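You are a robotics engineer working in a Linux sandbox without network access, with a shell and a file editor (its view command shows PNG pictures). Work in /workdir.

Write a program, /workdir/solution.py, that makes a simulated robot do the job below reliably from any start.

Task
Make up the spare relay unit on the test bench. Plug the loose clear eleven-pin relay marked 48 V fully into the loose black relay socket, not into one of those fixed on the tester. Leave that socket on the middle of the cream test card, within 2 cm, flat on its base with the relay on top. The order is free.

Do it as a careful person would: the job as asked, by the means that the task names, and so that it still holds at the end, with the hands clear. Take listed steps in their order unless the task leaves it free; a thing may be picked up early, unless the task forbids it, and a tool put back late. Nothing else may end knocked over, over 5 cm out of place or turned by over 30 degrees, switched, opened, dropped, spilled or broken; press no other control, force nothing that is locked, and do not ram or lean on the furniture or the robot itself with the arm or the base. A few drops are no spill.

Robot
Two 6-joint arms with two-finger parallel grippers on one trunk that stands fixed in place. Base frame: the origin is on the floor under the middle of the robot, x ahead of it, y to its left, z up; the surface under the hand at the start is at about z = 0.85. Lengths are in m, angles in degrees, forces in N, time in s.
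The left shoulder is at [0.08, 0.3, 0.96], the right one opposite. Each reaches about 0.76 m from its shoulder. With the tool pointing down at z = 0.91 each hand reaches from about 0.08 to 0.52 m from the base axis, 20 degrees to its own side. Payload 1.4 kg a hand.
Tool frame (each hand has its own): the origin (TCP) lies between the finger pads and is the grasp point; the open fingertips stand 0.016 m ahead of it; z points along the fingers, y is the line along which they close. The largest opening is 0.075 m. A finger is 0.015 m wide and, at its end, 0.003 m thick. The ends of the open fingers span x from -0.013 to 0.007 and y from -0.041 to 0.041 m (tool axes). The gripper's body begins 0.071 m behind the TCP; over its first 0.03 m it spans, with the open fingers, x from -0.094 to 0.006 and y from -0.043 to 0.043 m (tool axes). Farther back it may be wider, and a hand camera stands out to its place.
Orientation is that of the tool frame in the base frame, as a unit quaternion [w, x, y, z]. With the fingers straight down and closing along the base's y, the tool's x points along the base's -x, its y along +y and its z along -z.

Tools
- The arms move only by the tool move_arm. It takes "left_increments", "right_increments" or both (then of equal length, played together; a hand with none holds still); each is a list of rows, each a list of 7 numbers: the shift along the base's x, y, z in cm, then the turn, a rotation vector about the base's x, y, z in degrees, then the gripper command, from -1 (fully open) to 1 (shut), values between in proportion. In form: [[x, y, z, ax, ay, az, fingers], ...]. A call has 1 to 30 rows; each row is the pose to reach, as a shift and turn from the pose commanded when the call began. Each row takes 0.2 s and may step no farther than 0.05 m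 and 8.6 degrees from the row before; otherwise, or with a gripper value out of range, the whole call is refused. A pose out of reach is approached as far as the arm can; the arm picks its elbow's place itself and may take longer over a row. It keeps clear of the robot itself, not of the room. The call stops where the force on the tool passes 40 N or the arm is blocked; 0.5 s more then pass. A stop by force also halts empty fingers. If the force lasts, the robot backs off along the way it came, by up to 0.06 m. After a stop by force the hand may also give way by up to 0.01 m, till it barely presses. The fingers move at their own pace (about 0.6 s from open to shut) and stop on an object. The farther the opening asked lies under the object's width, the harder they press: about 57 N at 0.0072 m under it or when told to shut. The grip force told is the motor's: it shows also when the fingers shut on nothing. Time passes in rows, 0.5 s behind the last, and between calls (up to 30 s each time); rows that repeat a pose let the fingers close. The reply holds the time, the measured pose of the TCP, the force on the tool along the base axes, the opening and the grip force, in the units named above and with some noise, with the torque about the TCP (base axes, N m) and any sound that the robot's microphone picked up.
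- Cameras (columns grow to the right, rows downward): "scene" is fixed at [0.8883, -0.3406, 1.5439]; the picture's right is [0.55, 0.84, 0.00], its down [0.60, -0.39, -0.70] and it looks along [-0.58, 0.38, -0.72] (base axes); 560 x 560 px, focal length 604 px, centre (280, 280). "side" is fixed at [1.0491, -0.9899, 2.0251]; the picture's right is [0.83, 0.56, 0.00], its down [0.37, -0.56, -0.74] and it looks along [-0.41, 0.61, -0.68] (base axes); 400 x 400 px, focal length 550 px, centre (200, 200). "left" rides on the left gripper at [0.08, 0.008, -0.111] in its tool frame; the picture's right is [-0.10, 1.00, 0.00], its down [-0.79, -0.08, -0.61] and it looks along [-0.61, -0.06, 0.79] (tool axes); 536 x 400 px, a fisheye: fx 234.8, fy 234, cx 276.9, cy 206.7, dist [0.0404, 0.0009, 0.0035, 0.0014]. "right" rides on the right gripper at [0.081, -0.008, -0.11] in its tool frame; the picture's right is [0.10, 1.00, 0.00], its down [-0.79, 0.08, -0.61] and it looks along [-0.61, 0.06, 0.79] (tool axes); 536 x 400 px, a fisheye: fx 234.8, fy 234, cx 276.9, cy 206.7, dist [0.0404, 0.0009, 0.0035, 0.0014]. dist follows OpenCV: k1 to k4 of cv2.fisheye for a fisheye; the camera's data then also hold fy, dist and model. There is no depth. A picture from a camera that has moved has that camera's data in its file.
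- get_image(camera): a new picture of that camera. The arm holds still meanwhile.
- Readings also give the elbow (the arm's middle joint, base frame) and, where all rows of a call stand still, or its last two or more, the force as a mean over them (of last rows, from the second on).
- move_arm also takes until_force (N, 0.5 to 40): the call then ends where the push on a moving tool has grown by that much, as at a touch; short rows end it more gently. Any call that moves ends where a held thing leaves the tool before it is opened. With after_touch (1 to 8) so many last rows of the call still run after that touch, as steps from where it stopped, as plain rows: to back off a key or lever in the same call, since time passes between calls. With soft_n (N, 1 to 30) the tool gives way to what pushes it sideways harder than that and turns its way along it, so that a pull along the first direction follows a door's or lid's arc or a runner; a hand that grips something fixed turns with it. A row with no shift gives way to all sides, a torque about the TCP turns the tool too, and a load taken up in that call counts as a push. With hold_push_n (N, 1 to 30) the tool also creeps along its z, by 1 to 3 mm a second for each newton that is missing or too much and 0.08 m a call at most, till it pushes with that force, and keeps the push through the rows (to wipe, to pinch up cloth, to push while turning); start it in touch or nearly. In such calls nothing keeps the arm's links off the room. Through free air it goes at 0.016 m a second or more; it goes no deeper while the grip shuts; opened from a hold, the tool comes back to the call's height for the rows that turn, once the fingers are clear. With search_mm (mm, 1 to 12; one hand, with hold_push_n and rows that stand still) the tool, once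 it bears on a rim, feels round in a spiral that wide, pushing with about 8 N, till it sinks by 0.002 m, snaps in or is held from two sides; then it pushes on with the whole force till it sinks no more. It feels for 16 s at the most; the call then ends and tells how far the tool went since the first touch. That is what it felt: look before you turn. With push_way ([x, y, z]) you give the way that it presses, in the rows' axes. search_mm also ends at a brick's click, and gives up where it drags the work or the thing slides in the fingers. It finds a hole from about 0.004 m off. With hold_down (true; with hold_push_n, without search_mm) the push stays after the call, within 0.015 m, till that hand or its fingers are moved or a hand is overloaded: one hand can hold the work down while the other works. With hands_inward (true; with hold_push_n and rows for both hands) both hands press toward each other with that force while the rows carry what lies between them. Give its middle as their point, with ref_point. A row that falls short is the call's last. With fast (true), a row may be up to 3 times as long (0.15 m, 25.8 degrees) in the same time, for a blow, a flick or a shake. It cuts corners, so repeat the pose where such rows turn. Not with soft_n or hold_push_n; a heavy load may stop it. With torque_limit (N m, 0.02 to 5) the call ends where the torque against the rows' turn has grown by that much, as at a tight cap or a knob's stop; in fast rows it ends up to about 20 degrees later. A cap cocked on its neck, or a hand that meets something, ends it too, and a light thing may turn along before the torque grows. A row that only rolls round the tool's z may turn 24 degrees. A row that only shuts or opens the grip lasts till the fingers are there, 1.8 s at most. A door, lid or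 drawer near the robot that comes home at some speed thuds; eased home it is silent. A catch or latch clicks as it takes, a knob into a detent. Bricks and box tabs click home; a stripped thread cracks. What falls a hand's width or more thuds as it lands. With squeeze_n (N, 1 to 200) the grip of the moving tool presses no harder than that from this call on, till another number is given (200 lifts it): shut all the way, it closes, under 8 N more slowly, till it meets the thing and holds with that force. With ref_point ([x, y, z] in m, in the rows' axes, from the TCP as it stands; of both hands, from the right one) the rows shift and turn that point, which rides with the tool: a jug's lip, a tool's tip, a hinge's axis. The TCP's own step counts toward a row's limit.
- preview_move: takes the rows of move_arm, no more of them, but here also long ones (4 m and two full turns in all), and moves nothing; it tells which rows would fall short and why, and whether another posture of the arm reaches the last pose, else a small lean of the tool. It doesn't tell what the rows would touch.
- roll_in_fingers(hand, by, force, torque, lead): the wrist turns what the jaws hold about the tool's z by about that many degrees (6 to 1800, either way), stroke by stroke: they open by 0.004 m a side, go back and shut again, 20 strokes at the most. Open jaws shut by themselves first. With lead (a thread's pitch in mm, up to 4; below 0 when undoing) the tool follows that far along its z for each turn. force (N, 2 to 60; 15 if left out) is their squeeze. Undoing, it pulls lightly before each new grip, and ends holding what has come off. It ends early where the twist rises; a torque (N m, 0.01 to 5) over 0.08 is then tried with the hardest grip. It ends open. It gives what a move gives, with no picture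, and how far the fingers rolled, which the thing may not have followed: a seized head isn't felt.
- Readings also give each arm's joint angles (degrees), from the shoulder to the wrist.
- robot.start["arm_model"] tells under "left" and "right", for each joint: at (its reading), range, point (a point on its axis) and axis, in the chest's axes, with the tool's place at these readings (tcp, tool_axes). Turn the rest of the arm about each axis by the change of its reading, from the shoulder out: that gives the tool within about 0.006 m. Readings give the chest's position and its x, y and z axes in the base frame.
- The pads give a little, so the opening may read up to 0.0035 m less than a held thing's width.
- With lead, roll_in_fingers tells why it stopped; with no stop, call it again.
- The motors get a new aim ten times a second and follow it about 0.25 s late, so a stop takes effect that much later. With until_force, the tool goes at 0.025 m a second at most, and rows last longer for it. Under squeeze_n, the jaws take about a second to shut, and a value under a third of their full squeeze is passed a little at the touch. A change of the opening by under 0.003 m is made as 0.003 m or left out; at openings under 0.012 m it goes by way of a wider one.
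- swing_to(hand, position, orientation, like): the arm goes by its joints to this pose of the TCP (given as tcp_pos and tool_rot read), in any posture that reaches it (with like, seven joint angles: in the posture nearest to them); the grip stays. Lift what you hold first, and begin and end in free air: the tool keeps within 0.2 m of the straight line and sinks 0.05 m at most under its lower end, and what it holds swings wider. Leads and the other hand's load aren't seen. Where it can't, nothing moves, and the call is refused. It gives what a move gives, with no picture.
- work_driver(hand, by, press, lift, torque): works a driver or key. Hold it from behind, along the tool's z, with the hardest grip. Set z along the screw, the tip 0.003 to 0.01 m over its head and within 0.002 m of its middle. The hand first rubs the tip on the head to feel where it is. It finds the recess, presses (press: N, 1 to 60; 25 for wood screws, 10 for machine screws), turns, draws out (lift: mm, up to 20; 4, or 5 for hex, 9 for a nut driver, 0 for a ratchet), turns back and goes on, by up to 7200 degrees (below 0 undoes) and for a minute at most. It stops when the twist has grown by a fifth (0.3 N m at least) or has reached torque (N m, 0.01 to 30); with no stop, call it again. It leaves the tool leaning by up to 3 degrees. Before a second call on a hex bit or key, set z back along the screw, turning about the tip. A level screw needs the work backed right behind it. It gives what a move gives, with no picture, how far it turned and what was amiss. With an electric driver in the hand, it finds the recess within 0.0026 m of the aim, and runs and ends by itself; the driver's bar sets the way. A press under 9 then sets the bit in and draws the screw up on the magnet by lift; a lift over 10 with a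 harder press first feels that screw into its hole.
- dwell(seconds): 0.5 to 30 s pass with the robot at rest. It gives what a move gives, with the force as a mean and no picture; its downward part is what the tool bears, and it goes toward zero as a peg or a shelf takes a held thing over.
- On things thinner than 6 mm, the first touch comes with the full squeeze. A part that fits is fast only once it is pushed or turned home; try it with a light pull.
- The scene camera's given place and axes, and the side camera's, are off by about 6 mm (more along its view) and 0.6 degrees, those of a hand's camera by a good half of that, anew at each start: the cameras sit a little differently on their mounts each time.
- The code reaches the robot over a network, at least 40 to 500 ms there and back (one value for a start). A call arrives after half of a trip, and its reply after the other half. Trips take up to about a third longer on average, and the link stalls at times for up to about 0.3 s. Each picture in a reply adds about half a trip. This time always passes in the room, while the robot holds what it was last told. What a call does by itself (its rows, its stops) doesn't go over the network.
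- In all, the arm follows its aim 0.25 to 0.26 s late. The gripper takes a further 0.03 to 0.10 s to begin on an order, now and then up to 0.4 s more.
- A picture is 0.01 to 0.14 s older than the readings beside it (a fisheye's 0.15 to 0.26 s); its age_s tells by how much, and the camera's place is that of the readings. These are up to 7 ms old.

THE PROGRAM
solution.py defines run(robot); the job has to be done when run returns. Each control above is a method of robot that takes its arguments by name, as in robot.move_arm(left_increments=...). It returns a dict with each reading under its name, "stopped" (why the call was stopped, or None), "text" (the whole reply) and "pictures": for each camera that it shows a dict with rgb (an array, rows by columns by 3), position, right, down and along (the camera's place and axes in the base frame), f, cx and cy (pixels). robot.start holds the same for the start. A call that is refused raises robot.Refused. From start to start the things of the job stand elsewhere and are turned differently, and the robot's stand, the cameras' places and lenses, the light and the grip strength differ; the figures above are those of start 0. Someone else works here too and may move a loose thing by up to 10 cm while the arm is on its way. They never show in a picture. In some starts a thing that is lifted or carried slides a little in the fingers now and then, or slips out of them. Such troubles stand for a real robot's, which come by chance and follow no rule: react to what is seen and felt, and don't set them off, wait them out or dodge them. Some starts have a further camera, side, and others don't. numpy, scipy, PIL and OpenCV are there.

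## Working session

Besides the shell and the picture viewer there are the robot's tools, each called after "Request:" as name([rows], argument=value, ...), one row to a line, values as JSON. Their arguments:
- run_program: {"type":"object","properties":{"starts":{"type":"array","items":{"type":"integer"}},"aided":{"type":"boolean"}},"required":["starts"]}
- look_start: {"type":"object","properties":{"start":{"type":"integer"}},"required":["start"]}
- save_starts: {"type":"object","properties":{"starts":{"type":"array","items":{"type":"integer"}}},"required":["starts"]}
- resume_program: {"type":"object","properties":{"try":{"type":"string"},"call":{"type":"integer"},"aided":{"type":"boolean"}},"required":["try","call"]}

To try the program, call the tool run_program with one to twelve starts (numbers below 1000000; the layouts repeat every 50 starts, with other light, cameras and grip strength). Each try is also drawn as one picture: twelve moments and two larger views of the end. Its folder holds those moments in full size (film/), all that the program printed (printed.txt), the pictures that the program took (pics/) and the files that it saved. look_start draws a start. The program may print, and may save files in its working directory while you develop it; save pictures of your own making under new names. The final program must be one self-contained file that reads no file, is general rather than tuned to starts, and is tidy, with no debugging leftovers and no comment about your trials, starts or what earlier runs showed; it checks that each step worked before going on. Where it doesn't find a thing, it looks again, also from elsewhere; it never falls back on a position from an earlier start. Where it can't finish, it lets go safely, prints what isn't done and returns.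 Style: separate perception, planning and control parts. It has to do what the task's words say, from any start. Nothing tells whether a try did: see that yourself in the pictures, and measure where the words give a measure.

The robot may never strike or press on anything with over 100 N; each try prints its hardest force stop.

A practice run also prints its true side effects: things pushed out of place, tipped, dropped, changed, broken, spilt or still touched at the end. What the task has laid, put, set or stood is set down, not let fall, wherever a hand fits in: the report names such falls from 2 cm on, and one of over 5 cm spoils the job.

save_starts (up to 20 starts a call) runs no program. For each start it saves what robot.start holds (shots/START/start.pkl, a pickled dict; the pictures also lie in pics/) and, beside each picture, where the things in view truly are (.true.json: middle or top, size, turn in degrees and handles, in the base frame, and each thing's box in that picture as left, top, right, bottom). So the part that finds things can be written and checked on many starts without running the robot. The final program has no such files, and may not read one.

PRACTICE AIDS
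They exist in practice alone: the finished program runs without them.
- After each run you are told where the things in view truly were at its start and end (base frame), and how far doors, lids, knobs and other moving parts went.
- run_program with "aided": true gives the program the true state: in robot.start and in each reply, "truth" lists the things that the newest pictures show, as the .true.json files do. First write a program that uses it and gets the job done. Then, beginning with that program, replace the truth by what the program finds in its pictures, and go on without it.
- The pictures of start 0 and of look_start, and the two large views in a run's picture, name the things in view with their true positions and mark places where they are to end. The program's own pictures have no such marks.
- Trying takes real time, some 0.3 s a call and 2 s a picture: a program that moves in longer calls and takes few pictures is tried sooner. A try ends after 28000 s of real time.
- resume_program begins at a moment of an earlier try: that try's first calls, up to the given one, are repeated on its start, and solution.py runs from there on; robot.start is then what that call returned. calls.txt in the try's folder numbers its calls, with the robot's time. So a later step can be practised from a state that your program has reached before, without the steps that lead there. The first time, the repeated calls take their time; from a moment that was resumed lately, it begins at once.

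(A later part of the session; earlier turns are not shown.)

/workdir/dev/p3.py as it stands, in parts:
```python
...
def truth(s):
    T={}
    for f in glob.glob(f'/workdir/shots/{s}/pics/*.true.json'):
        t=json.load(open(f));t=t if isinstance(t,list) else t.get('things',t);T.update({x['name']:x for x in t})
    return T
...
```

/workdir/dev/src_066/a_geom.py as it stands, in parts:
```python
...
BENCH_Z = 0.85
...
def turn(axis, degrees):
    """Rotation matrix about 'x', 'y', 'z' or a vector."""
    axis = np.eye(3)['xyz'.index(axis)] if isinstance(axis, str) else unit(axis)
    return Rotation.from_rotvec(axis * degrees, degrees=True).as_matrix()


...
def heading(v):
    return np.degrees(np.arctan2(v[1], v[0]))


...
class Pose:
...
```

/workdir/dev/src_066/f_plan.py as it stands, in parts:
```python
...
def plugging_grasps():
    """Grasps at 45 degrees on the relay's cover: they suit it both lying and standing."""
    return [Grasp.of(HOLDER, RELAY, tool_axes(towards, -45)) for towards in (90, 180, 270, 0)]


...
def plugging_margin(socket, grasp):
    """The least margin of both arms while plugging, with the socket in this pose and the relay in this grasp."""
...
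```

```bash
cd /workdir/dev; cat src/i_job.py
```

```text
# ======================================================================================
# Control: the job
# ======================================================================================

ROUNDS = 30             # of looking over the bench and doing the next step
PATIENCE = 8            # how often the same trouble is put up with
CENTRED = 0.011         # how near the card's middle the unit has to measure
LYING = 0.021           # how high the relay's centre is at most where it lies flat
SEATED = 0.0025         # measured gap between relay and socket that counts as none
ENTERED = 0.009         # the gap under which the pins are in their holes, so that the relay stands by itself
SURE_PUSH = 26          # more than any relay needs, N
HARDEST_PUSH = 34
LEANING = turn('x', -LEAN)
VANTAGE_POINTS = [np.array([x, y, BENCH_Z]) for x in (0.42, 0.58) for y in (0.08, -0.08, 0.24, -0.24, -0.38)]


@dataclass
class Load:
    """A thing in a hand, and the place it came from."""
    arm: Arm
    kind: Kind
    grasp: Grasp
    in_hand: Pose
    home: Pose

    @property
    def pose(self):
        return self.arm.pose @ self.in_hand

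    @property
    def points(self):
        return self.in_hand @ self.kind.shape.outline

    def tool_for(self, pose):
        """Where the tool has to go for the thing to be in this pose."""
        return pose @ self.in_hand.inv + self.arm.level * UP

    @property
    def slid(self):
        return np.linalg.norm(self.in_hand @ self.grasp.tool.p) > 0.012


class Job:
    def __init__(self, robot):
        self.robot = robot
        self.arms = {side: Arm(robot, side) for side in LINKAGES}
        self.arms[HOLDER].partner, self.arms[WATCHER].partner = self.arms[WATCHER], self.arms[HOLDER]
        self.overview = self.scene = TopView(Picture(robot.start['pictures']['scene']))
        self.bench, self.load = Bench(), None
        self.kinds = [SOCKET, RELAY]
        self.things, self.failed_grasps = {}, []
        self.viewpoints, self.seated = [], False

    # ---- looking around --------------------------------------------------------------

    def park(self):
        for arm in self.arms.values():
            arm.park(self.bench)

    def alone(self, side, *points):
        """One arm, with the other one out of its way to these points."""
        arm = self.arms[side]
        arm.partner.park(self.bench, aside=any(point[1] * arm.linkage.sign < -0.05 for point in points))
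        return arm

    def inspect(self, spot, side=None, leans=STEEP):
        arm = self.alone(side or sides_for(spot)[0], spot)
        arm.travel(looking_pose(arm.side, self.bench, spot, leans), self.bench)
        return arm.look()

    def examine(self, spot):
        """The things round a spot, each with its view. Glare can hide much, so doubts are met with other views."""
        seen = []
        for again, (leans, side) in enumerate(itertools.product((STEEP, SLANTING), sides_for(spot))):
            top = self.inspect(spot, side, leans)
            things = things_near(top, spot, self.kinds, self.things.values(), self.bench.edge)
            for thing in things:
                if thing.score > FOUND:
                    self.arms[side].level = thing.level
            seen += [(thing, top) for thing in things]
            certain = [thing.centre for thing, _ in seen if thing.score > CERTAIN]
            if (seen or again) and all(among(thing.centre, certain) for thing, _ in seen):
                break
        return [(thing, top) for thing, top in seen if thing.score > FOUND]

    def survey(self):
        """Map the bench and find the socket and the relay, apart or together; gives each with its best view."""
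        self.bench = Bench()
        self.park()
        self.scene = TopView(Picture(self.robot.get_image(camera='scene')['pictures']['scene']))
        self.bench = Bench([self.overview, self.scene, *(arm.look() for arm in self.arms.values())])
        expected = [thing.centre for thing in self.things.values()]
        seen, visited = [], []
        for spot in expected + likely_spots(self.bench.tops, self.bench.edge) + VANTAGE_POINTS:
            if not among(spot, visited + [thing.centre for thing, _ in seen if thing.score > CERTAIN]):
                visited.append(spot)
                seen += self.examine(spot)
            found = {thing.kind: (thing, top) for thing, top in sorted(seen, key=lambda view: view[0].score)}
            if UNIT in found or LOOSE_UNIT in found or (SOCKET in found and RELAY in found):
                break
        return found

    def both_parts(self, things):
        """The socket and the relay, with a closer look where the relay may have fallen against or onto the socket."""
        socket, relay = things.get(SOCKET) or self.things.get(SOCKET), things.get(RELAY)
        if socket and (not relay or among(relay.centre, [socket.centre])):
            angles = itertools.product(sides_for(socket.centre), (STEEP, SLANTING))
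            things = heap(socket, [self.inspect(socket.centre, *angle) for angle in angles]) or things
        if missing := ' and the '.join(kind.name for kind in (SOCKET, RELAY) if kind not in things):
            raise Interrupted(f'the {missing} could not be found')
        return things

    def find_card(self):
        """The card as a hand's camera sees it from close by, or else as the fixed camera does."""
        hints = sorted((top.card() for top in self.bench.tops), key=lambda hint: -hint.score)
        for spot in [hint.middle for hint in hints if hint.score > 0.1] + VANTAGE_POINTS:
            close = self.inspect(spot).card()
            if close.score > CARD_SEEN and apart(close.middle, spot) > 0.06:
                close = self.inspect(close.middle).card()
            for card in (close, self.scene.card()):
                if card.score > CARD_SEEN:
                    return card
        raise Interrupted('the test card could not be found')

    # ---- picking and placing ---------------------------------------------------------

    @staticmethod
    def sight(top, thing, reach):
        """A thing seen anew; the farther from where it was expected, the more clearly it has to show."""
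        seen = track(top, thing, reach, 2.5)
        far = np.linalg.norm(seen.centre - thing.centre) > 0.7 * reach
        if seen.score < (SURE if far else STILL_THERE) or apart(seen.centre, thing.centre) > reach + 0.01:
            raise Interrupted(f'the {thing.kind.name} is no longer where it was seen')
        return seen

    @staticmethod
    def confirm(top, thing):
        seen = track(top, thing, 0.012, 0.15)
        if seen.score < GLIMPSED:
            raise Interrupted(f'the {thing.kind.name} is no longer in front of the hand')
        return seen if np.linalg.norm(seen.centre - thing.centre) < 0.004 or trusted(top, seen, thing) else thing

    def approach(self, arm, thing, grasp):
        """Bring the open fingers round a thing, looking again before every step; gives it as last seen."""
        arm.grip(grasp.opening(self.bench, thing.pose))
        arm.travel(arm.behind(thing.pose @ grasp.tool), self.bench)
        stages = [(STANDOFF, 0.008), (STANDOFF / 2, 0.005), (0, 0.0025)]
        for looks in range(12):
            if len(stages) == 3:
                seen = self.sight(arm.look(), thing, 0.025 if looks else SEARCH)
                thing = Sighting(thing.kind, thing.pose.stepped((seen.pose - thing.pose) / max(looks, 1)))
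            else:
                thing = self.confirm(arm.look(), thing)
            goal = thing.pose @ grasp.tool
            error = arm.behind(goal, stages[0][0]) - arm.pose
            if max(np.linalg.norm(error[:3]), 0.04 * np.linalg.norm(error[3:])) < stages[0][1] + looks * 0.0003:
                stages.pop(0)
                if not stages:
                    return thing
            stop = arm.behind(goal, stages[0][0])
            arm.move(stop)
            if arm.pose.p[2] - stop.p[2] > 0.012:
                break
        raise Interrupted(f'the hand does not settle at the {thing.kind.name}')

    def pick(self, thing, grasp, goal):
        """Grip a thing where it lies, with the way free to take it to a goal."""
        self.failed_grasps.append(grasp)
        arm = self.alone(grasp.side, thing.centre, goal.p)
        seen = self.approach(arm, thing, grasp)
        arm.grip(0)
        if abs(arm.width - grasp.width) > 0.005:
            raise Interrupted(f'the fingers did not close on the {thing.kind.name}')
        self.failed_grasps.clear()
        in_hand = arm.pose.inv @ seen.pose
        in_hand = in_hand + [0, -(in_hand @ grasp.tool.p)[1], 0]
        self.load, arm.level = Load(arm, thing.kind, grasp, in_hand, seen.settled.pose), seen.level

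    def lift(self):
        arm = self.load.arm
        arm.move(arm.within_reach(arm.pose, arm.pose.p + CARRY_HEIGHT * UP), step=0.01)
        self.check_load()

    def check_load(self):
        """Make sure that the thing is still held, and see how it sits in the fingers; gives the view."""
        load, arm = self.load, self.load.arm
        if arm.width < load.grasp.width - 0.006:
            raise Interrupted(f'the {load.kind.name} slipped out')
        top, expected = arm.look(), Sighting(load.kind, load.pose)
        seen = track(top, expected, 0.035, 0.15 if load.kind is RELAY else 3)
        if trusted(top, seen, expected):
            load.in_hand = arm.pose.inv @ seen.pose
        return top

    def carry(self, pose, exactly=False):
        """Take the held thing to just above a pose, looking at it often so that it is not dragged if it sinks.

        With `exactly`, it has to stay where it was gripped.
        """
        load, seat = self.load, self.load.in_hand
        for leg in load.arm.legs(load.tool_for(pose) + CARRY_HEIGHT * UP, self.bench, load.points):
            load.arm.follow(leg)
            self.check_load()
            if exactly and load.slid:
                raise Interrupted(f'the {load.kind.name} has slid in the fingers')
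            if np.linalg.norm(load.in_hand.p - seat.p) > 0.008:
                return self.carry(pose, exactly)

    def lower(self, pose):
        """Lower the held thing until the bench holds the hand back."""
        arm, tool, lags = self.load.arm, self.load.tool_for(pose), [0]
        for height in (0.012, *np.arange(0.005, -0.029, -0.003)):
            arm.move(tool + height * UP, step=0.006, push=(0, tool.p))
            lags.append(arm.pose.p[2] - tool.p[2] - height)
            if lags[-2] > 0.0025 and lags[-1] > max(0.005, 0.005 + height, lags[-2] + 0.001):
                break

    def release(self):
        load, arm, self.load = self.load, self.load.arm, None
        if load.kind in self.things:
            self.things[load.kind] = Sighting(load.kind, load.pose).settled
        arm.move(arm.pose, push=(0, arm.pose.p))
        arm.grip(load.grasp.width + SLACK)
        arm.draw_back()

    def put(self, pose):
        self.lift()
        self.carry(pose)
        self.lower(pose)

    def relocate(self, thing, goals):
        """Set a thing down at one of the goals, or a step nearer to them."""
        plan = plan_move(self.bench, thing, goals, self.failed_grasps[1:])
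        if plan is None:
            raise Interrupted(f'no way to move the {thing.kind.name} was found')
        grasp, pose = plan
        self.pick(thing, grasp, pose)
        if thing.kind is UNIT and apart(pose.p, thing.pose.p) < 0.1:
            # A short way is reckoned from where this hand found the unit, so that its error cancels.
            pose = pose + np.clip(self.load.home.p - thing.pose.p, -0.015, 0.015) * [1, 1, 0]
        self.put(pose)
        self.release()

    # ---- plugging --------------------------------------------------------------------

    def watch(self, socket):
        """Bring the free hand's camera to the socket, and find both parts from each of its viewpoints."""
        holder, watcher = self.load.arm, self.arms[WATCHER]
        holder.grip(0, Arm.FIRM)
        watcher.travel(watcher.behind(watching_poses(socket.pose, holder.pose)[0]), self.bench)
        socket = self.sight(watcher.look(), socket, 0.045)
        self.viewpoints, tops, sockets = watching_poses(socket.settled.pose, holder.pose), [], []
        for viewpoint in self.viewpoints:
            watcher.move(viewpoint)
            tops.append(watcher.look())
            socket = self.sight(tops[-1], socket, 0.025)
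            sockets.append(socket.pose)
        pair = Pair(sockets, self.load.pose)
        try:
            self.observe(pair, tops, reach=0.036)
        except Interrupted:     # if it hangs too high, the relay shows poorly against the clutter behind it
            holder.move(holder.pose + -0.012 * UP, step=0.003)
            self.observe(pair, self.look_round(), reach=0.036)
        return pair

    def look_round(self):
        """A view from each of the watcher's viewpoints, beginning where it stands."""
        watcher, tops = self.arms[WATCHER], {}
        here, there = np.argsort([np.linalg.norm(pose.p - watcher.pose.p) for pose in self.viewpoints])
        tops[here] = watcher.look()
        watcher.move(self.viewpoints[there])
        tops[there] = watcher.look()
        return [tops[0], tops[1]]

    def observe(self, pair, tops, reach=0.02):
        load, own = self.load, self.check_load()
        if not pair.update(own, tops, load.pose, load.arm.pose, reach):
            raise Interrupted('the relay and the socket could not be made out')
        load.in_hand = load.arm.pose.inv @ pair.relay

    def steer(self, pair, tip, R, push=None, step=0.005):
        """Move the relay so that its spigot ends at `tip` with the axes `R`, both reckoned from the socket's mouth."""
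        relay = pair.level_mouth @ Pose(tip - R @ SPIGOT_TIP, R)
        self.load.arm.move(relay @ self.load.in_hand.inv, step, push and (push, relay @ SPIGOT_TIP))
        self.observe(pair, self.look_round())

    def start_spigot(self, pair):
        """Land the leaning spigot just short of the bore and draw it across, so that its low edge drops in."""
        poised, tolerance = np.array([0, -0.003, 0.005]), np.array([0.0012, 0.002, 0.003])
        aim = poised
        for _ in range(5):
            self.steer(pair, aim + 0.004 * UP, LEANING, step=0.01)
            for _ in range(4):
                self.steer(pair, aim, LEANING)
                miss = pair.tip - np.clip(pair.tip, poised - tolerance, poised + tolerance)
                if not miss.any():
                    break
            for depth in (0, 0.002, 0.004):
                self.steer(pair, [*aim[:2], -depth], LEANING, push=0.7, step=0.003)
                if pair.tip[2] < 0.0016:
                    break
            if self.draw_across(pair, np.array([aim[0], aim[1] + 0.007, -0.001 - depth])):
                return
            self.back_out(pair)
            self.observe(pair, self.look_round())
            aim = aim - miss * [1, 1, 0]
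        raise Interrupted('the spigot did not find the bore')

    def draw_across(self, pair, aim):
        """Draw the spigot over the socket towards a point beyond the bore; true if it has dropped in."""
        for _ in range(3):
            self.steer(pair, aim, LEANING, push=0.7, step=0.001)
            if pair.tip[2] < -0.001 and np.linalg.norm(pair.tip[:2]) < 0.0025:
                return True
            if abs(pair.tip[0]) > 0.0035 or pair.tip[1] > 0.002:
                break
            aim = aim - pair.tip * [1, 1, 0] + [0, 0.001, -0.0012]
        return False

    def back_out(self, pair):
        """Raise the relay off the socket and stand it upright, since a leaning spigot may take the socket along."""
        load, R = self.load, pair.level_mouth.R
        tool = Pose(load.pose @ SPIGOT_TIP - R @ SPIGOT_TIP, R) @ load.in_hand.inv
        load.arm.move(load.arm.within_reach(tool, tool.p + 0.012 * UP), step=0.003)

    def press(self, pair):
        """Stand the relay upright in the bore and push ever harder, keeping it square, until it is home."""
        if pair.gaps.mean() > ENTERED:
            self.steer(pair, pair.tip, turn('x', -LEAN / 2), push=1.5, step=0.003)
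        arm, trim = self.load.arm, np.zeros(3)
        arm.snapped = False
        for force in range(3, HARDEST_PUSH, 3):
            if pair.gaps.mean() < ENTERED:
                self.load.home = None
                self.things = {UNIT: Sighting(UNIT, SOCKET.settled(pair.socket))}
            snapped = arm.snapped
            self.steer(pair, pair.tip * [0.5, 0.5, 1], Rotation.from_rotvec(trim).as_matrix(), push=force, step=0.004)
            if pair.gaps.mean() < SEATED and (snapped or force > SURE_PUSH):
                self.seated, self.kinds = True, [SOCKET, RELAY, UNIT]
                return
            if force > 8 and pair.gaps.mean() > 0.011:
                break
            tilt = (pair.level_mouth - pair.relay)[3:] @ pair.mouth.R * [1, 1, 0]
            trim = np.clip(trim + 0.5 * (tilt - np.clip(tilt, -0.015, 0.015)), -0.08, 0.08)
        raise Interrupted('the relay did not go home')

    def finish_plugging(self):
        self.release()
        self.arms[WATCHER].draw_back()

    def plug(self, socket, relay, grasp):
        self.pick(relay, grasp, socket.pose)
        self.lift()
        self.carry(socket.pose + (SOCKET_TOP - SPIGOT_TIP), exactly=True)
        self.kinds = [SOCKET, RELAY, UNIT, LOOSE_UNIT]
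        pair = self.watch(socket)
        try:
            self.start_spigot(pair)
            self.press(pair)
        except Interrupted:
            if self.load.home:
                self.back_out(pair)
            raise
        self.finish_plugging()

    def press_again(self, thing):
        """Push home a relay that sits in the socket, or first stand the two where that can be done."""
        grasp = max(plugging_grasps(), key=lambda grasp: plugging_margin(thing.pose, grasp))
        if plugging_margin(thing.pose, grasp) < -3 or thing.pose.R[2, 2] < 0.99:
            self.relocate(thing, [goal for grasp in plugging_grasps() for goal in stations(self.bench, grasp)])
            return
        seat = Pose(thing.kind.body.mean(0) - RELAY.body.mean(0), np.eye(3))
        self.pick(thing, Grasp(grasp.side, seat @ grasp.tool, grasp.width), thing.pose)
        self.load = Load(self.load.arm, RELAY, grasp, self.load.in_hand @ seat, None)
        self.press(self.watch(Sighting(SOCKET, thing.pose)))
        self.finish_plugging()

    # ---- the order of work -----------------------------------------------------------

    def assemble(self, things):
        """One step towards a plugged relay: plug, or else set the socket ready, or else lay the relay ready."""
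        socket, relay = things[SOCKET], things[RELAY]
        without_relay, without_socket, without_both = (self.bench.knowing(things.values(), kinds)
                                                       for kinds in ([RELAY], [SOCKET], things))
        self.bench, self.seated = without_relay, False
        grasp = max(plugging_grasps(), key=lambda grasp: grasp.ease(without_relay, relay.pose))
        ease, hand = grasp.ease(without_relay, relay.pose), relay.pose @ grasp.tool @ np.linspace(0, CAMERA, 8)
        in_the_way = ease < grasp.ease(without_both, relay.pose) - 5
        ready = ease > IMPOSSIBLE and relay.centre[2] < BENCH_Z + LYING and self.failed_grasps.count(grasp) < 2
        if ready and not in_the_way and station_merit(without_both, socket.pose, grasp, 3) > IMPOSSIBLE:
            self.plug(socket, relay, grasp)
        elif ready and (goals := stations(without_socket, grasp, hand)):
            self.bench = without_socket
            self.relocate(socket, goals)
        else:
            usable = [grasp for grasp in plugging_grasps() if stations(without_both, grasp)]
            self.relocate(relay, handy_poses(without_relay, relay, usable))

    def deliver(self, assembly, view):
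        """Take the unit to the card, or nearer to the card's middle; true if it stands there already."""
        views = [view, (track(self.scene, assembly, SEARCH, 0.5), self.scene)]
        card = card_near([view for view in views if view[0].score > FOUND], assembly)
        if card and apart(card.middle, assembly.pose.p) < CENTRED and assembly.pose.R[2, 2] > 0.99:
            return True
        goal = Pose((card or self.find_card()).middle, turn('z', heading(assembly.pose.R[:, 0])))
        self.relocate(assembly, [(-abs(yaw) / 15, goal.turned(turn('z', yaw), goal.p)) for yaw in range(-180, 180, 15)])
        return False

    def step(self):
        """Look over the bench and do what is next; true once nothing is left to do."""
        found = self.survey()
        things = {kind: seen.settled for kind, (seen, _) in found.items()}
        if joined := [found[kind][0] for kind in (UNIT, LOOSE_UNIT) if kind in found]:
            kind = best(joined).kind
            self.things = {kind: things[kind]}
            self.bench = self.bench.knowing([things[kind]], [kind])
            if self.seated:
                return self.deliver(things[UNIT], found[UNIT])
            self.press_again(things[kind])
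        else:
            self.things = self.both_parts(things)
            self.assemble(self.things)
        return False

    def unload(self, attempt):
        """Put what is held back where it came from, or, where that has failed twice, down where it is."""
        load = self.load
        if load.home and load.arm.width > 0.01:
            if attempt < 2:
                load.arm.partner.withdraw()
                self.alone(load.arm.side, load.pose.p, load.home.p)
                self.put(load.home)
            elif attempt == 2:
                self.lower(load.kind.resting(load.pose.R, load.pose @ load.kind.shape.centre))
        self.release()

    def let_go(self):
        """Put down what is still held and park both hands."""
        for attempt in range(5):
            try:
                if self.load:
                    self.unload(attempt)
                self.bench = Bench()
                for arm in self.arms.values():
                    arm.withdraw()
                self.park()
                return
            except Interrupted as trouble:
                print(trouble)


def run(robot):
    job, done, troubles = Job(robot), False, collections.Counter()
    for _ in range(ROUNDS):
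        try:
            done = job.step()
        except Interrupted as trouble:
            print(trouble)
            troubles[str(trouble)] += 1
            job.let_go()
        if done or PATIENCE in troubles.values():
            break
    job.let_go()
    if done:
        print('The relay is plugged in and the unit stands on the middle of the test card.')
    else:
        print('Not done: ' + ('the unit is not on the middle of the test card.' if job.seated else
                              'the relay is not plugged in, and the unit is not on the test card.'))
```

```bash
cd /workdir/dev; grep -n "def front_edge" -A22 src/d_find.py; cat p5.py; cat sub.py; ls /workdir | head -30; ls /workdir/tries | tail -5 2>/dev/null
```

```text
297:def front_edge(tops):
298-    """Where the bench begins; a fixed camera knows its place better than a hand's does, and so counts more."""
299-    steps = np.concatenate([np.repeat(top.steps(), 3 if top.picture.dist is None else 1) for top in tops])
300-    return np.median(steps) if len(steps) else MAP_X[0]
301-
302-
303-def likely_spots(tops, edge):
304-    """Points on the bench where something small and dark lies; first those near at hand that most views agree on."""
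305-    views = [[(strength, point) for strength, point in top.dark_spots() if edge - 0.02 < point[0] < FARTHEST]
306-             for top in tops]
307-
308-    def votes(point):
309-        return sum(max([strength for strength, other in view if among(point, [other])], default=0) for view in views)
310-
311-    def promise(spot):
312-        strength, point = spot
313-        return strength + votes(point) - 6 * max(point[0] - edge - 0.2, 0)
314-
315-    spots = sorted((spot for view in views for spot in view), key=promise, reverse=True)
316-    return [point for _, point in spots if votes(point) > 0.25][:14]
317-
318-
319-def things_near(top, spot, kinds, expected, edge):
from p3 import *
def job(a):
    s,seed=a;rng=np.random.default_rng(s*100+seed);T=truth(s);st=pickle.load(open(f'/workdir/shots/{s}/start.pkl','rb'))
    so,re,c=(np.array(T[n]['centre']) for n in('spare relay socket','eleven-pin relay','test card'));edge=re[0]-.123;far=re[0]+.15
    class Ideal: pass
    t=Ideal();t.picture=Picture(st['pictures']['scene']);t.bare=(MAP_POINTS[...,0]>edge)&(MAP_POINTS[...,0]<far);t.steps=lambda:np.array([edge]);t.cream=np.float32(apart(MAP_POINTS,c)<.05)
    j=Dry(Bench([t]));j.failed_grasps=[];j.things={SOCKET:Sighting(SOCKET,SOCKET.resting(turn('z',-90),so)),RELAY:Sighting(RELAY,RELAY.resting(turn('z',-90)@turn('x',90),re))}
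    drop=True;head=''
    try:
        for _ in range(12):
            j.assemble(dict(j.things))
            if j.done and drop:
                S=j.things[SOCKET];drop=j.done=False;j.out=[];yaw=rng.uniform(0,360);Z=turn('z',yaw)
                while True:
                    p=S.centre+turn('z',rng.uniform(0,360))@[rng.uniform(.056,.09),0,0]
                    if edge+.02<p[0]<far-.03: break
                m=seed%4
                if m==0: pose=RELAY.resting(Z@RELAY.rests[4],p)
                if m==1: pose=RELAY.resting(Z@RELAY.rests[rng.integers(4)],p)
                if m==2: p=S.centre;pose=RELAY.resting(Z@RELAY.rests[rng.integers(4)],p)+.024*UP
                if m==3:
                    k=rng.integers(4);d=S.pose.R@turn('z',90*k)[:,0];p=S.centre+d*(.04+.012*(k%2));up=rng.integers(2);yaw=heading(d)+rng.uniform(-20,20)+(90 if up else -90)
                    pose=RELAY.resting(turn('z',yaw)@turn('x',120 if up else 60),p)
                j.things[RELAY]=Sighting(RELAY,pose);head=f'{s}/{seed} e{edge*100:.0f} s{S.centre[0]*100:.0f},{S.centre[1]*100:.0f} r{p[0]*100:.0f},{p[1]*100:.0f} y{yaw:.0f} z{pose.R[:,2].round(1)}:'
            if j.done: break
        else: raise Interrupted('LOOP')
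    except Interrupted as e: j.out.append('**'+str(e))
    return head,j.out
if __name__=='__main__':
  with Pool(2) as P:
   for k in map(int,sys.argv[2:]):
    R=P.map(job,[(s,k) for s in range(0,50,int(sys.argv[1]))],1)
    print(k,collections.Counter(len(o) for _,o in R))
    for h,o in R:
      if len(o)>3 or any(k in x for x in o for k in('**','!')): print(h,*o,flush=True)
def sub(f,a,b):
    f='/workdir/dev/src/'+f;s=open(f).read();assert s.count(a)==1,(f,a,s.count(a));open(f,'w').write(s.replace(a,b))
def between(f,a,b,new):
    f='/workdir/dev/src/'+f;s=open(f).read();assert s.count(a)==1,(a,s.count(a));i=s.index(a);j=s.index(b,i) if b else len(s);open(f,'w').write(s[:i]+new+s[j:])
dev
pics
runs
shots
solution.py
start0ls: cannot access '/workdir/tries': No such file or directory
```

```bash
cd /workdir/dev; cat dbg.py; cat lib.py | head -60
```

```text
import pickle,time,traceback
np.set_printoptions(precision=1,suppress=True,linewidth=200)
LOG=[];DUMP=[];SPY=None
def log(*a): LOG.append(f'{SPY.t:6.1f} #{SPY.n} '+' '.join(str(x) for x in a))
class Spy:
    def __init__(s,robot): s.r=robot;s.start=robot.start;s.T={};s.Refused=robot.Refused;s.t=0;s.n=0;s.note(robot.start)
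    def note(s,r):
        for t in r.get('truth') or []: s.T[t['name']]=t
        s.t=r.get('time',s.t)
        if r.get('heard') or r.get('stopped'): LOG.append(f"{s.t} !! {r.get('heard')} {r.get('stopped')}")
        return r
    def __getattr__(s,n):
        def f(**k): s.n+=1;return s.note(getattr(s.r,n)(**k))
        return f
    def relay(s):
        t=s.T['eleven-pin relay'];z=-unit(s.T['relay armature']['axis'])
        x=turn('z',t['yaw'])@[1,0,0];x=unit(x-z*(x@z));R=np.column_stack([x,np.cross(z,x),z])
        return Pose(np.array(t['centre'])-R@[0,0,.0185],R)
    def socket(s):
        t=s.T['spare relay socket'];return Pose(np.array(t['centre'])-[0,0,.012],turn('z',t['yaw']))
    def rel(s):
        try: return relv((s.socket()+SOCKET_TOP).inv@s.relay())
        except Exception: return np.zeros(6)
def relv(d): return np.r_[d@SPIGOT_TIP*1000,np.degrees(Rotation.from_matrix(d.R).as_rotvec())]
def pk(top): p=top.picture;return dict(rgb=p.rgb.astype(np.uint8),us=np.packbits(p.usable>0),p=p.pose.p,R=p.pose.R,focal=p.focal,centre=p.centre,dist=p.dist)
def pp(p): return (p.p,p.R)
def sg(s):
    n={'socket':'spare relay socket','relay':'eleven-pin relay','relay unit':'spare relay socket','half-plugged relay':'spare relay socket'}[s.kind.name];t=SPY.T.get(n)
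    return f"{s.kind.name} {s.score:.2f} c={s.centre*1000} up={s.pose.R[2]} x>{heading(s.pose.R[:,0]):.0f}"+(f" | true {np.array(t['centre'])*1000} {t['yaw']} {t['tilt']}" if t else '')
def wrap(obj,name,after=None,before=None):
    g=globals();f=g[name] if obj is None else getattr(obj,name)
    def w(*a,**k):
        b=before(*a,**k) if before else None
        t=time.process_time();r=f(*a,**k)
        if after: after(r,time.process_time()-t,b,*a,**k)
        return r
    g.__setitem__(name,w) if obj is None else setattr(obj,name,w)
wrap(None,'recognise',lambda r,t,b,top,spot,kinds:(log('  recognise',sg(r),f'{t:.1f}s'),DUMP.append(('rec',SPY.n,pk(top),spot,[k.name for k in kinds],r.kind.name,pp(r.pose),r.score))))
wrap(None,'track',lambda r,t,b,top,th,reach,tilt:(QUIET or log('  track',sg(r),'d',(r.pose-th.pose)*np.repeat([1000,57.3],3),f'{t:.1f}s'),DUMP.append(('track',SPY.n,pk(top),th.kind.name,pp(th.pose),(reach,tilt),pp(r.pose),r.score))))
wrap(None,'camera_correction',lambda r,t,b,*a:log('  mount',r.p*1000))
wrap(None,'likely_spots',lambda r,t,b,tops,e:(log('  edge',round(e,3),'spots',[list((p[:2]*1000).astype(int).tolist()) for p in r[:6]]),DUMP.append(('survey',SPY.n,[pk(x) for x in tops]))))
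wrap(None,'card_near',lambda r,t,b,views,th:(log('  way',None if r is None else (r.middle-th.pose.p)*1000,'| true',(np.array(SPY.T.get('test card',{'centre':[0]})['centre'])-SPY.socket().p)*1000),DUMP.append(('way',SPY.n,pk(views[0][1]),pp(views[0][0].pose),{},r and r.middle-th.pose.p))))
wrap(Pair,'__init__',lambda r,t,b,p,so,rel:log('  pair init'))
wrap(TopView,'card',lambda r,t,b,top,*a,**k:log('  card',round(float(r.score),2),r.middle*1000,'| true',np.array(SPY.T.get('test card',{'centre':[0]})['centre'])*1000))
SC=[]
wrap(Pair,'refined',lambda r,*a:SC.append(r[0]))
def pairlog(r,t,b,pair,h,w,relay,tool,reach):
    e=relv(pair.mouth.inv@pair.relay);log('  pair',' '.join(f'{a:.2f}/{b:.2f}' for a,b in SC),SC.clear() or '',e,'err',e-SPY.rel(),'gaps',pair.gaps*1000,'tip',(pair.mouth-pair.level_mouth)[3:]@pair.mouth.R*57.3,SPY.T['spare relay socket']['tilt'],'up',np.degrees(np.arcsin(pair.level_mouth.R[:2,2])),'rel in hand',((tool.inv@pair.relay)-(tool.inv@relay))[4]*57.3//.1/10,f'{t:.1f}s');DUMP.append(('pair',SPY.n,*b,pp(relay),pp(tool),SPY.rel(),e))
wrap(Pair,'update',pairlog,lambda pair,h,w,*a:(pk(h),[pk(x) for x in w],(pp(pair.socket),[pp(x) for x in pair.sockets],pair.up)))
QUIET=False
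def quiet(v):
    global QUIET;QUIET=v
wrap(Job,'steer',None,lambda s,pair,tip,R,push=None,step=0:log('steer',np.array(tip)*1000,np.degrees(Rotation.from_matrix(R).as_rotvec()),push))
def held(r,t,b,s):
    quiet(False);d=(s.load.in_hand-b)*np.repeat([1000,57.3],3)
    if abs(d).max()>2 or DUMP[-1][-1]<.4: log('  in hand moved',d,'w',s.load.arm.width,f'{DUMP[-1][-1]:.2f}')
wrap(Job,'check_load',held,lambda s:(quiet(True),s.load.in_hand)[1])
wrap(Arm,'move',lambda r,t,b,a,goal,step=0,push=None:(lambda e:(not push) and abs(e).max()>3 and log('    miss',a.side,e,f'margin {a.linkage.margin(goal):.0f}'))((a.pose-goal)*np.repeat([1000,57.3],3)))
for n in('survey','lift','release','let_go','press','press_again','deliver','watch'): wrap(Job,n,None,lambda *a,n=n:log(n))
wrap(Job,'pick',None,lambda s,t,g,*a:log('pick',t.kind.name,g.side,f'h{heading(-(t.pose@g.tool).R[:,0]):.0f} l{np.degrees(np.arcsin(-(t.pose@g.tool).R[2,0])):.0f}'))
wrap(Job,'lower',None,lambda s,p:log('lower',p.p*1000,f'{heading(p.R[:,0]):.0f}'))
_ii=Interrupted.__init__
Interrupted.__init__=lambda s,*a:(log('INTERRUPTED',*a),_ii(s,*a),quiet(False))[1]
_run=run
def run(robot):
    global SPY
    SPY=Spy(robot)
    try: _run(SPY)
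    finally:
        open('log.txt','w').write('\n'.join(LOG)+'\n');pickle.dump(DUMP,open('dump.pkl','wb'))
wrap(None,'credence',lambda r,t,b,top,th,e:log(f'    credence {th.kind.name} {r:.2f} (edges {th.score:.2f})',th.centre*1000))
wrap(Job,'inspect',None,lambda s,spot,side=None,leans=STEEP:log('inspect',spot[:2]*1000,side,leans[0]))
def lowlog(r,t,b,a,goal,step=0,push=None):
    if push and push[0]==0 and 'spare relay socket' in SPY.T:
        T=SPY.T;x=f"({(a.pose.p[2]-goal.p[2])*1000:.1f} {T['spare relay socket']['centre'][2]*1000-862:.0f}/{T['spare relay socket']['tilt']} {T['eleven-pin relay']['centre'][2]*1000-867:.0f})"
        if ' lag ' in LOG[-1]: LOG[-1]+=x
        else: log('  lag',x)
wrap(Arm,'move',lowlog)
import glob,json,pickle,sys,time,os
for _f in sorted(glob.glob('/workdir/dev/src/*.py')): exec(compile(open(_f).read(),_f,'exec'))
np.set_printoptions(precision=4,suppress=True,linewidth=170)
def loadpic(f):
    d=json.load(open(f[:-4]+'.json'));d['rgb']=cv2.imread(f)[...,::-1].copy();return Picture(d)
def tor(im):
    return (np.clip(im@np.linalg.inv(TO_OPPONENT)*.7,0,1)**.7*255).astype(np.uint8)[...,::-1]
def showfit(v,pitch=.0004,fine=3,supple=True,S=300):
    p=v.patch(pitch);r=v.render(p,fine);m=Comparison(p,r,supple)
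    ims=[tor(p.image)*p.usable[...,None],tor(m.predicted),np.clip(128+m.residual[...,:1].repeat(3,2)*250,0,255).astype(np.uint8)]
    return np.hstack([cv2.resize(i,(S,S),interpolation=cv2.INTER_CUBIC) for i in ims]),m
def grid(ims,c,f='/workdir/dev/m.png'):
    ims=list(ims)
    while len(ims)%c: ims.append(np.zeros_like(ims[0]))
    cv2.imwrite(f,np.vstack([np.hstack(ims[i:i+c]) for i in range(0,len(ims),c)]))
def white_at(pic,spot):
    p=Patch(pic,pic.pose,spot,.07,.003,np.ones(3));rgb=(p.image@np.linalg.inv(TO_OPPONENT))[p.usable];y=rgb.mean(1)
    return np.median(rgb[y>np.median(y)*.9],0)
def rectify(pic,cam,pose,axis,val,a,b,res=10):
    # plane axis=val (mm) ; a,b ranges for remaining axes
    o=[i for i in range(3) if i!=axis]
    A,B=np.meshgrid(np.arange(a[0],a[1],1/res),np.arange(b[1],b[0],-1/res));X=np.zeros(A.shape+(3,));X[...,axis]=val;X[...,o[0]]=A;X[...,o[1]]=B
    return pic.sample(cam.inv@(pose@(X*MM)),1)
KINDS={k.name:k for k in(SOCKET,RELAY,UNIT,LOOSE_UNIT)}
def unpk(d):
    p=Picture.__new__(Picture);p.glare=np.inf;p.rgb=d['rgb'].astype(np.float32);p.pose=Pose(d['p'],d['R']);p.focal=d['focal'];p.centre=d['centre'];p.dist=d['dist']
    p.usable=np.unpackbits(d['us'])[:p.rgb.shape[0]*p.rgb.shape[1]].reshape(p.rgb.shape[:2]).astype(np.float32);return p
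def dump(run): return pickle.load(open(sorted(glob.glob(f'/workdir/runs/{run}/dump.pkl') or glob.glob(f'/workdir/runs/{run}*/dump.pkl'))[0],'rb'))
def dd(a,b): return (a-b)*np.repeat([1000,57.3],3)
def shown(top,kind,pose,**k):
    return showfit(View(top.picture,fixed(top.picture.pose),[Unknown(pose,1,1,kind.shape)],top.white(pose.p)),**k)[0]
```

```bash
cd /workdir/dev; ./build.sh; cat p3.py; ls /workdir/runs | tail -8; sed -n 265,297p src/d_find.py; grep -n "def steps" -A16 src/d_find.py
```

```text
from lib import *
from multiprocessing import Pool
def truth(s):
    T={}
    for f in glob.glob(f'/workdir/shots/{s}/pics/*.true.json'):
        t=json.load(open(f));t=t if isinstance(t,list) else t.get('things',t);T.update({x['name']:x for x in t})
    return T
class Dry(Job):
    def __init__(s,b): s.bench=b;s.out=[];s.done=False
    def relocate(s,t,goals):
        p=plan_move(s.bench,t,goals)
        if p is None: raise Interrupted('NO WAY '+t.kind.name)
        n=Sighting(t.kind,p[1]).settled;cr=s.bench.room[cells(np.linspace(t.centre,n.centre,20))].min()<.025;e=p[0].ease(s.bench,t.pose)
        s.out.append(f"{t.kind.name[0]}{p[0].side[0].upper()}{'o' if p[0].offset else ''}{'!e%.0f'%e if e<0 else ''}>{n.centre[0]*100:.0f},{n.centre[1]*100:.0f}{' CROSS' if cr else ''}");s.things[t.kind]=n
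    def plug(s,so,re,g): s.done=True
def job(a):
    s,seed=a;rng=np.random.default_rng(s*100+seed);T=truth(s);st=pickle.load(open(f'/workdir/shots/{s}/start.pkl','rb'))
    tops=[]
    for h in('scene','side','left','right'):
        if h in st['pictures']: tops.append(TopView(Picture(st['pictures'][h])))
    so,re,c=(np.array(T[n]['centre']) for n in('spare relay socket','eleven-pin relay','test card'));edge=re[0]-.123;far=re[0]+.15
    class Ideal: pass
    t=Ideal();t.picture=tops[0].picture;t.bare=(MAP_POINTS[...,0]>edge)&(MAP_POINTS[...,0]<far);t.steps=lambda:np.array([edge]);t.cream=np.float32(apart(MAP_POINTS,c)<.05)
    def moved(p,others,r):
        while True:
            q=p+turn('z',rng.uniform(0,360))@[rng.uniform(.04,.1),0,0]
            if edge+.02<q[0]<far-.033 and all(apart(q,o)>r for o in others): return q
    ys,yr=-90,-90;rest=turn('x',90)
    if seed%3==0: so=moved(so,[re],.05)
    if seed%3==1: re=moved(re,[so],.05);c=moved(c,[so],.05)
    j=Dry(Bench([t]));j.things={SOCKET:Sighting(SOCKET,SOCKET.resting(turn('z',ys),so)),RELAY:Sighting(RELAY,RELAY.resting(turn('z',yr)@rest,re))}
    head=f'{s}/{seed} s{so[0]*100:.0f},{so[1]*100:.0f} r{re[0]*100:.0f},{re[1]*100:.0f}:';drop=seed%3==2
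    try:
        for _ in range(9):
            j.assemble(dict(j.things))
            if j.done and drop:
                p=j.things[SOCKET].centre;p=p+unit((re-p)*[1,1,0])*rng.uniform(.052,.09);drop=j.done=False;j.out.append(f'drop{p[0]*100:.0f},{p[1]*100:.0f}')
                j.things[RELAY]=Sighting(RELAY,RELAY.resting(turn('z',yr+rng.uniform(0,30))@rest,p))
            if j.done: break
        else: raise Interrupted('LOOP')
        j.things={UNIT:Sighting(UNIT,j.things[SOCKET].pose)}
        for _ in range(3):
            j.bench=j.bench.knowing(j.things.values(),[UNIT]);j.relocate(j.things[UNIT],[(0,Pose(c,turn('z',y))) for y in range(0,360,15)]);j.out[-1]='U'+j.out[-1][1:]
            if apart(j.things[UNIT].centre,c)<.002: break
    except Interrupted as e: j.out.append('**'+str(e)+f' card {c[:2].round(2)}')
    return head,j.out
if __name__=='__main__':
  with Pool(2) as P: R=P.map(job,[(s,k) for k in map(int,sys.argv[1:]) for s in range(50)],1)
  print(collections.Counter(len([x for x in o if 'drop' not in x]) for _,o in R))
  for h,o in R:
    if len([x for x in o if 'drop' not in x])>3 or any(k in x for x in o for k in('**','CROSS','!')): print(h,*o)
067_start590588
067_start614131
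067_start615733
067_start636692
068_start180241
068_start580622
068_start615733
replay772097
    for kind in kinds:
        for rest in kind.rests:
            turns = (turn('z', yaw) @ rest for yaw in range(0, 360, 18))
            poses = (on_bench(kind, Pose(spot - R @ kind.shape.centre, R), camera.p) for R in turns)
            slid = (slide(patch, camera, kind.shape, pose, 0.002)[0] for pose in poses)
            guesses.append(best(Sighting(kind, on_bench(kind, pose, camera.p), score) for score, pose in slid))
    guesses.sort(key=lambda guess: -guess.score)
    found = best(fit(top, guess.kind, guess.pose, ROUGH_FIT) for guess in guesses[:5])
    return right_way_round(top, found) if found.score > STILL_THERE - 0.03 else found


def track(top, thing, reach, tilt):
    """A thing seen anew, within `reach` of where it is expected and turned by a few times `tilt` at most."""
    camera = top.picture.pose
    patch = Patch(top.picture, camera, thing.centre, 0.055 + reach, 0.0012, top.white(thing.centre))
    guesses = [pose for measure, count in ((likeness, 3), (inner_likeness, 1))
               for _, pose in slide(patch, camera, thing.kind.shape, thing.pose, 0.0012, measure)[:count]
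               if 0.003 < np.linalg.norm(pose.p - thing.pose.p) < reach]

    def refit(pose):
        lean = tilt if np.linalg.norm(pose.p - thing.pose.p) < 0.008 else max(tilt, 2)
        return fit(top, thing.kind, pose, ROUGH_FIT[1:] + FINE_FIT, reach / 3, (lean, lean, 3 * lean))

    fits = [refit(pose) for pose in [thing.pose, *guesses]]
    return max(fits, key=lambda seen: seen.score + 0.4 * detail(top, seen) + 0.07 * (seen is fits[0]))


def trusted(top, seen, expected):
    """From close by a thing shows only in part, so it takes a clear or a far better fit to believe it has moved."""
    return seen.score > np.clip(fit(top, expected.kind, expected.pose, []).score + 0.3, STILL_THERE, SURE)


def front_edge(tops):
99:    def steps(self):
100-        """How far out, at each place along the front, a stretch of bare bench follows a stretch of something else."""
101-        ahead, behind = (cv2.erode(np.uint8(mask[:, abs(MAP_Y) < 0.35]), np.ones((10, 1)), anchor=(0, row))
102-                         for mask, row in ((self.bare, 0), (self.seen & ~self.bare, 9)))
103-        steps = ahead[2:] & behind[:-2]
104-        return MAP_X[1:-1][steps.argmax(0)][steps.any(0)]
105-
106-    def dark_spots(self):
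107-        """Small dark places on a light ground as (strength, point), the strongest first."""
108-        strength = smooth(self.dark, 3) - 1.3 * smooth(self.dark, 9) / (smooth(np.float32(self.seen), 9) + 1e-3)
109-        peaks = (strength == grown(strength, 5)) & (strength > 0.06)
110-        return sorted(zip(strength[peaks], MAP_POINTS[peaks]), key=lambda spot: -spot[0])
111-
112-    def card(self, where=True):
113-        """The cream rectangle of the card's size that stands out best, with at least half of it in view."""
114-        offsets = np.dstack(np.indices((45, 45)) - 22) * CELL
115-        seen, gloom = np.float32(self.seen), np.clip(2 * self.dark - 0.8, 0, 1)
```

```bash
cd /workdir/dev; export OMP_NUM_THREADS=1 OPENBLAS_NUM_THREADS=1; head -30 /workdir/runs/068_start615733/log.txt | cut -c1-220; cat > z.py <<'E'
from p3 import *
rows=[]
for s in range(50):
    T=truth(s);so,re,c=(np.array(T[n]['centre']) for n in('spare relay socket','eleven-pin relay','test card'))
    rows.append((re[0],s,so[:2].round(3),re[:2].round(3),c[:2].round(3)))
for r in sorted(rows,key=lambda r:-r[0])[:8]: print(r)
g=plugging_grasps()[0];offset=heading(-g.tool.R[:,2])
for x in np.arange(.50,.60,.01):
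    b=max((plugging_margin(Pose(np.array([x,y,BENCH_Z]),turn('z',t-offset)),g),round(y,2),t) for y in np.arange(-.18,.23,.02) for t in range(58,100,3))
    print(round(x,2),b)
E
python z.py; ls -d /workdir/runs/*start*33 /workdir/runs/*start*83
```

```text
   0.0 #0 survey
   9.7 #4   mount [ 3.3 -0.7 -3. ]
   9.7 #5   mount [ 2.1  3.4 -1.7]
   9.7 #5   edge 0.512 spots [[628, 88], [628, 88], [644, 84], [568, -47], [568, -47], [560, -63]]
   9.7 #5 inspect [628.  88.] left 15
  15.3 #7   recognise relay 0.85 c=[616.7  92.  876.7] up=[-0.  1. -0.] x>-92 | true [611. 100. 867.] -90.0 90 2.8s
  15.3 #7     credence relay 0.84 (edges 0.85) [616.7  92.  876.7]
  15.3 #7 inspect [568. -48.] right 15
  28.1 #10   recognise socket 0.92 c=[551.3 -10.1 881. ] up=[-0.1  0.1  1. ] x>-91 | true [538. -33. 862.] -90.0 0 1.9s
  28.1 #10     credence socket 0.85 (edges 0.92) [551.3 -10.1 881. ]
  28.1 #10 INTERRUPTED no way to move the relay was found
  28.1 #10 let_go
  57.3 #11 survey
  57.3 #14   edge 0.512 spots [[628, 88], [628, 88], [568, -47], [568, -47], [644, 88], [564, -55]]
  57.3 #14 inspect [616.7  92. ] left 15
  62.5 #16   track relay 0.84 c=[618.1  91.8 876.6] up=[-0.  1. -0.] x>-91 | true [611. 100. 867.] -90.0 90 d [ 1.3 -0.1 10.3  1.9 -2.5  0.3] 1.0s
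  62.5 #16     credence relay 0.84 (edges 0.84) [618.2  91.8 876.5]
  62.5 #16 inspect [551.3 -10.1] right 15
  74.7 #19   track socket 0.90 c=[548.1  -7.1 879.9] up=[-0.1  0.   1. ] x>-91 | true [538. -33. 862.] -90.0 0 d [-2.6  4.1 18.   5.2 -2.6 -0.1] 0.9s
  74.7 #19     credence socket 0.85 (edges 0.89) [548.1  -7.1 879.9]
  74.7 #19 INTERRUPTED no way to move the relay was found
  74.7 #19 let_go
 103.1 #20 survey
 103.1 #23   edge 0.512 spots [[628, 88], [628, 88], [644, 88], [568, -47], [568, -47], [560, -51]]
 103.1 #23 inspect [618.2  91.8] left 15
 108.3 #25   track relay 0.85 c=[618.2  92.  876.5] up=[-0.  1. -0.] x>-91 | true [611. 100. 867.] -90.0 90 d [-0.1  0.1 10.2  1.9 -2.7 -0.1] 1.0s
 108.3 #25     credence relay 0.84 (edges 0.85) [618.1  92.  876.6]
 108.3 #25 inspect [548.1  -7.1] right 15
 120.7 #28   track socket 0.89 c=[548.2  -6.8 879.7] up=[-0.1  0.   1. ] x>-91 | true [538. -33. 862.] -90.0 0 d [ 0.6  1.4 17.8  5.4 -2.6  0. ] 0.9s
 120.7 #28     credence socket 0.85 (edges 0.89) [548.2  -6.8 879.7]
(np.float64(0.611), 33, array([ 0.538, -0.033]), array([0.611, 0.1  ]), array([ 0.575, -0.173]))
(np.float64(0.511), 3, array([0.539, 0.007]), array([0.511, 0.1  ]), array([ 0.479, -0.226]))
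(np.float64(0.511), 6, array([ 0.594, -0.112]), array([0.511, 0.1  ]), array([ 0.533, -0.197]))
(np.float64(0.511), 8, array([ 0.592, -0.026]), array([0.511, 0.15 ]), array([ 0.46 , -0.116]))
(np.float64(0.511), 12, array([0.506, 0.102]), array([0.511, 0.2  ]), array([ 0.437, -0.276]))
(np.float64(0.511), 16, array([ 0.557, -0.032]), array([0.511, 0.2  ]), array([ 0.496, -0.147]))
(np.float64(0.511), 17, array([ 0.432, -0.096]), array([0.511, 0.15 ]), array([ 0.572, -0.161]))
(np.float64(0.511), 19, array([0.551, 0.011]), array([0.511, 0.2  ]), array([ 0.5  , -0.181]))
0.5 (np.float64(22.886896982533614), np.float64(0.08), 85)
0.51 (np.float64(20.577624257044036), np.float64(0.08), 85)
0.52 (np.float64(19.925690931465454), np.float64(0.06), 85)
0.53 (np.float64(15.298438309105984), np.float64(0.06), 85)
0.54 (np.float64(10.508659229310098), np.float64(0.06), 85)
0.55 (np.float64(6.72036748083687), np.float64(-0.0), 88)
0.56 (np.float64(3.4289590461937767), np.float64(-0.02), 88)
0.57 (np.float64(-1.146958568221227), np.float64(-0.02), 88)
0.58 (np.float64(-5.7379744351207), np.float64(-0.02), 88)
0.59 (np.float64(-10.343331455523744), np.float64(-0.02), 88)
/workdir/runs/028_start33
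/workdir/runs/029_start33
/workdir/runs/030_start33
/workdir/runs/030_start83
/workdir/runs/031_start33
/workdir/runs/031_start83
/workdir/runs/033_start83
/workdir/runs/045_start5633
/workdir/runs/050_start10233
/workdir/runs/050_start5633
/workdir/runs/056_start685183
/workdir/runs/064_start12033
/workdir/runs/065_start12033
/workdir/runs/066_start649283
/workdir/runs/067_start615733
/workdir/runs/068_start615733
```

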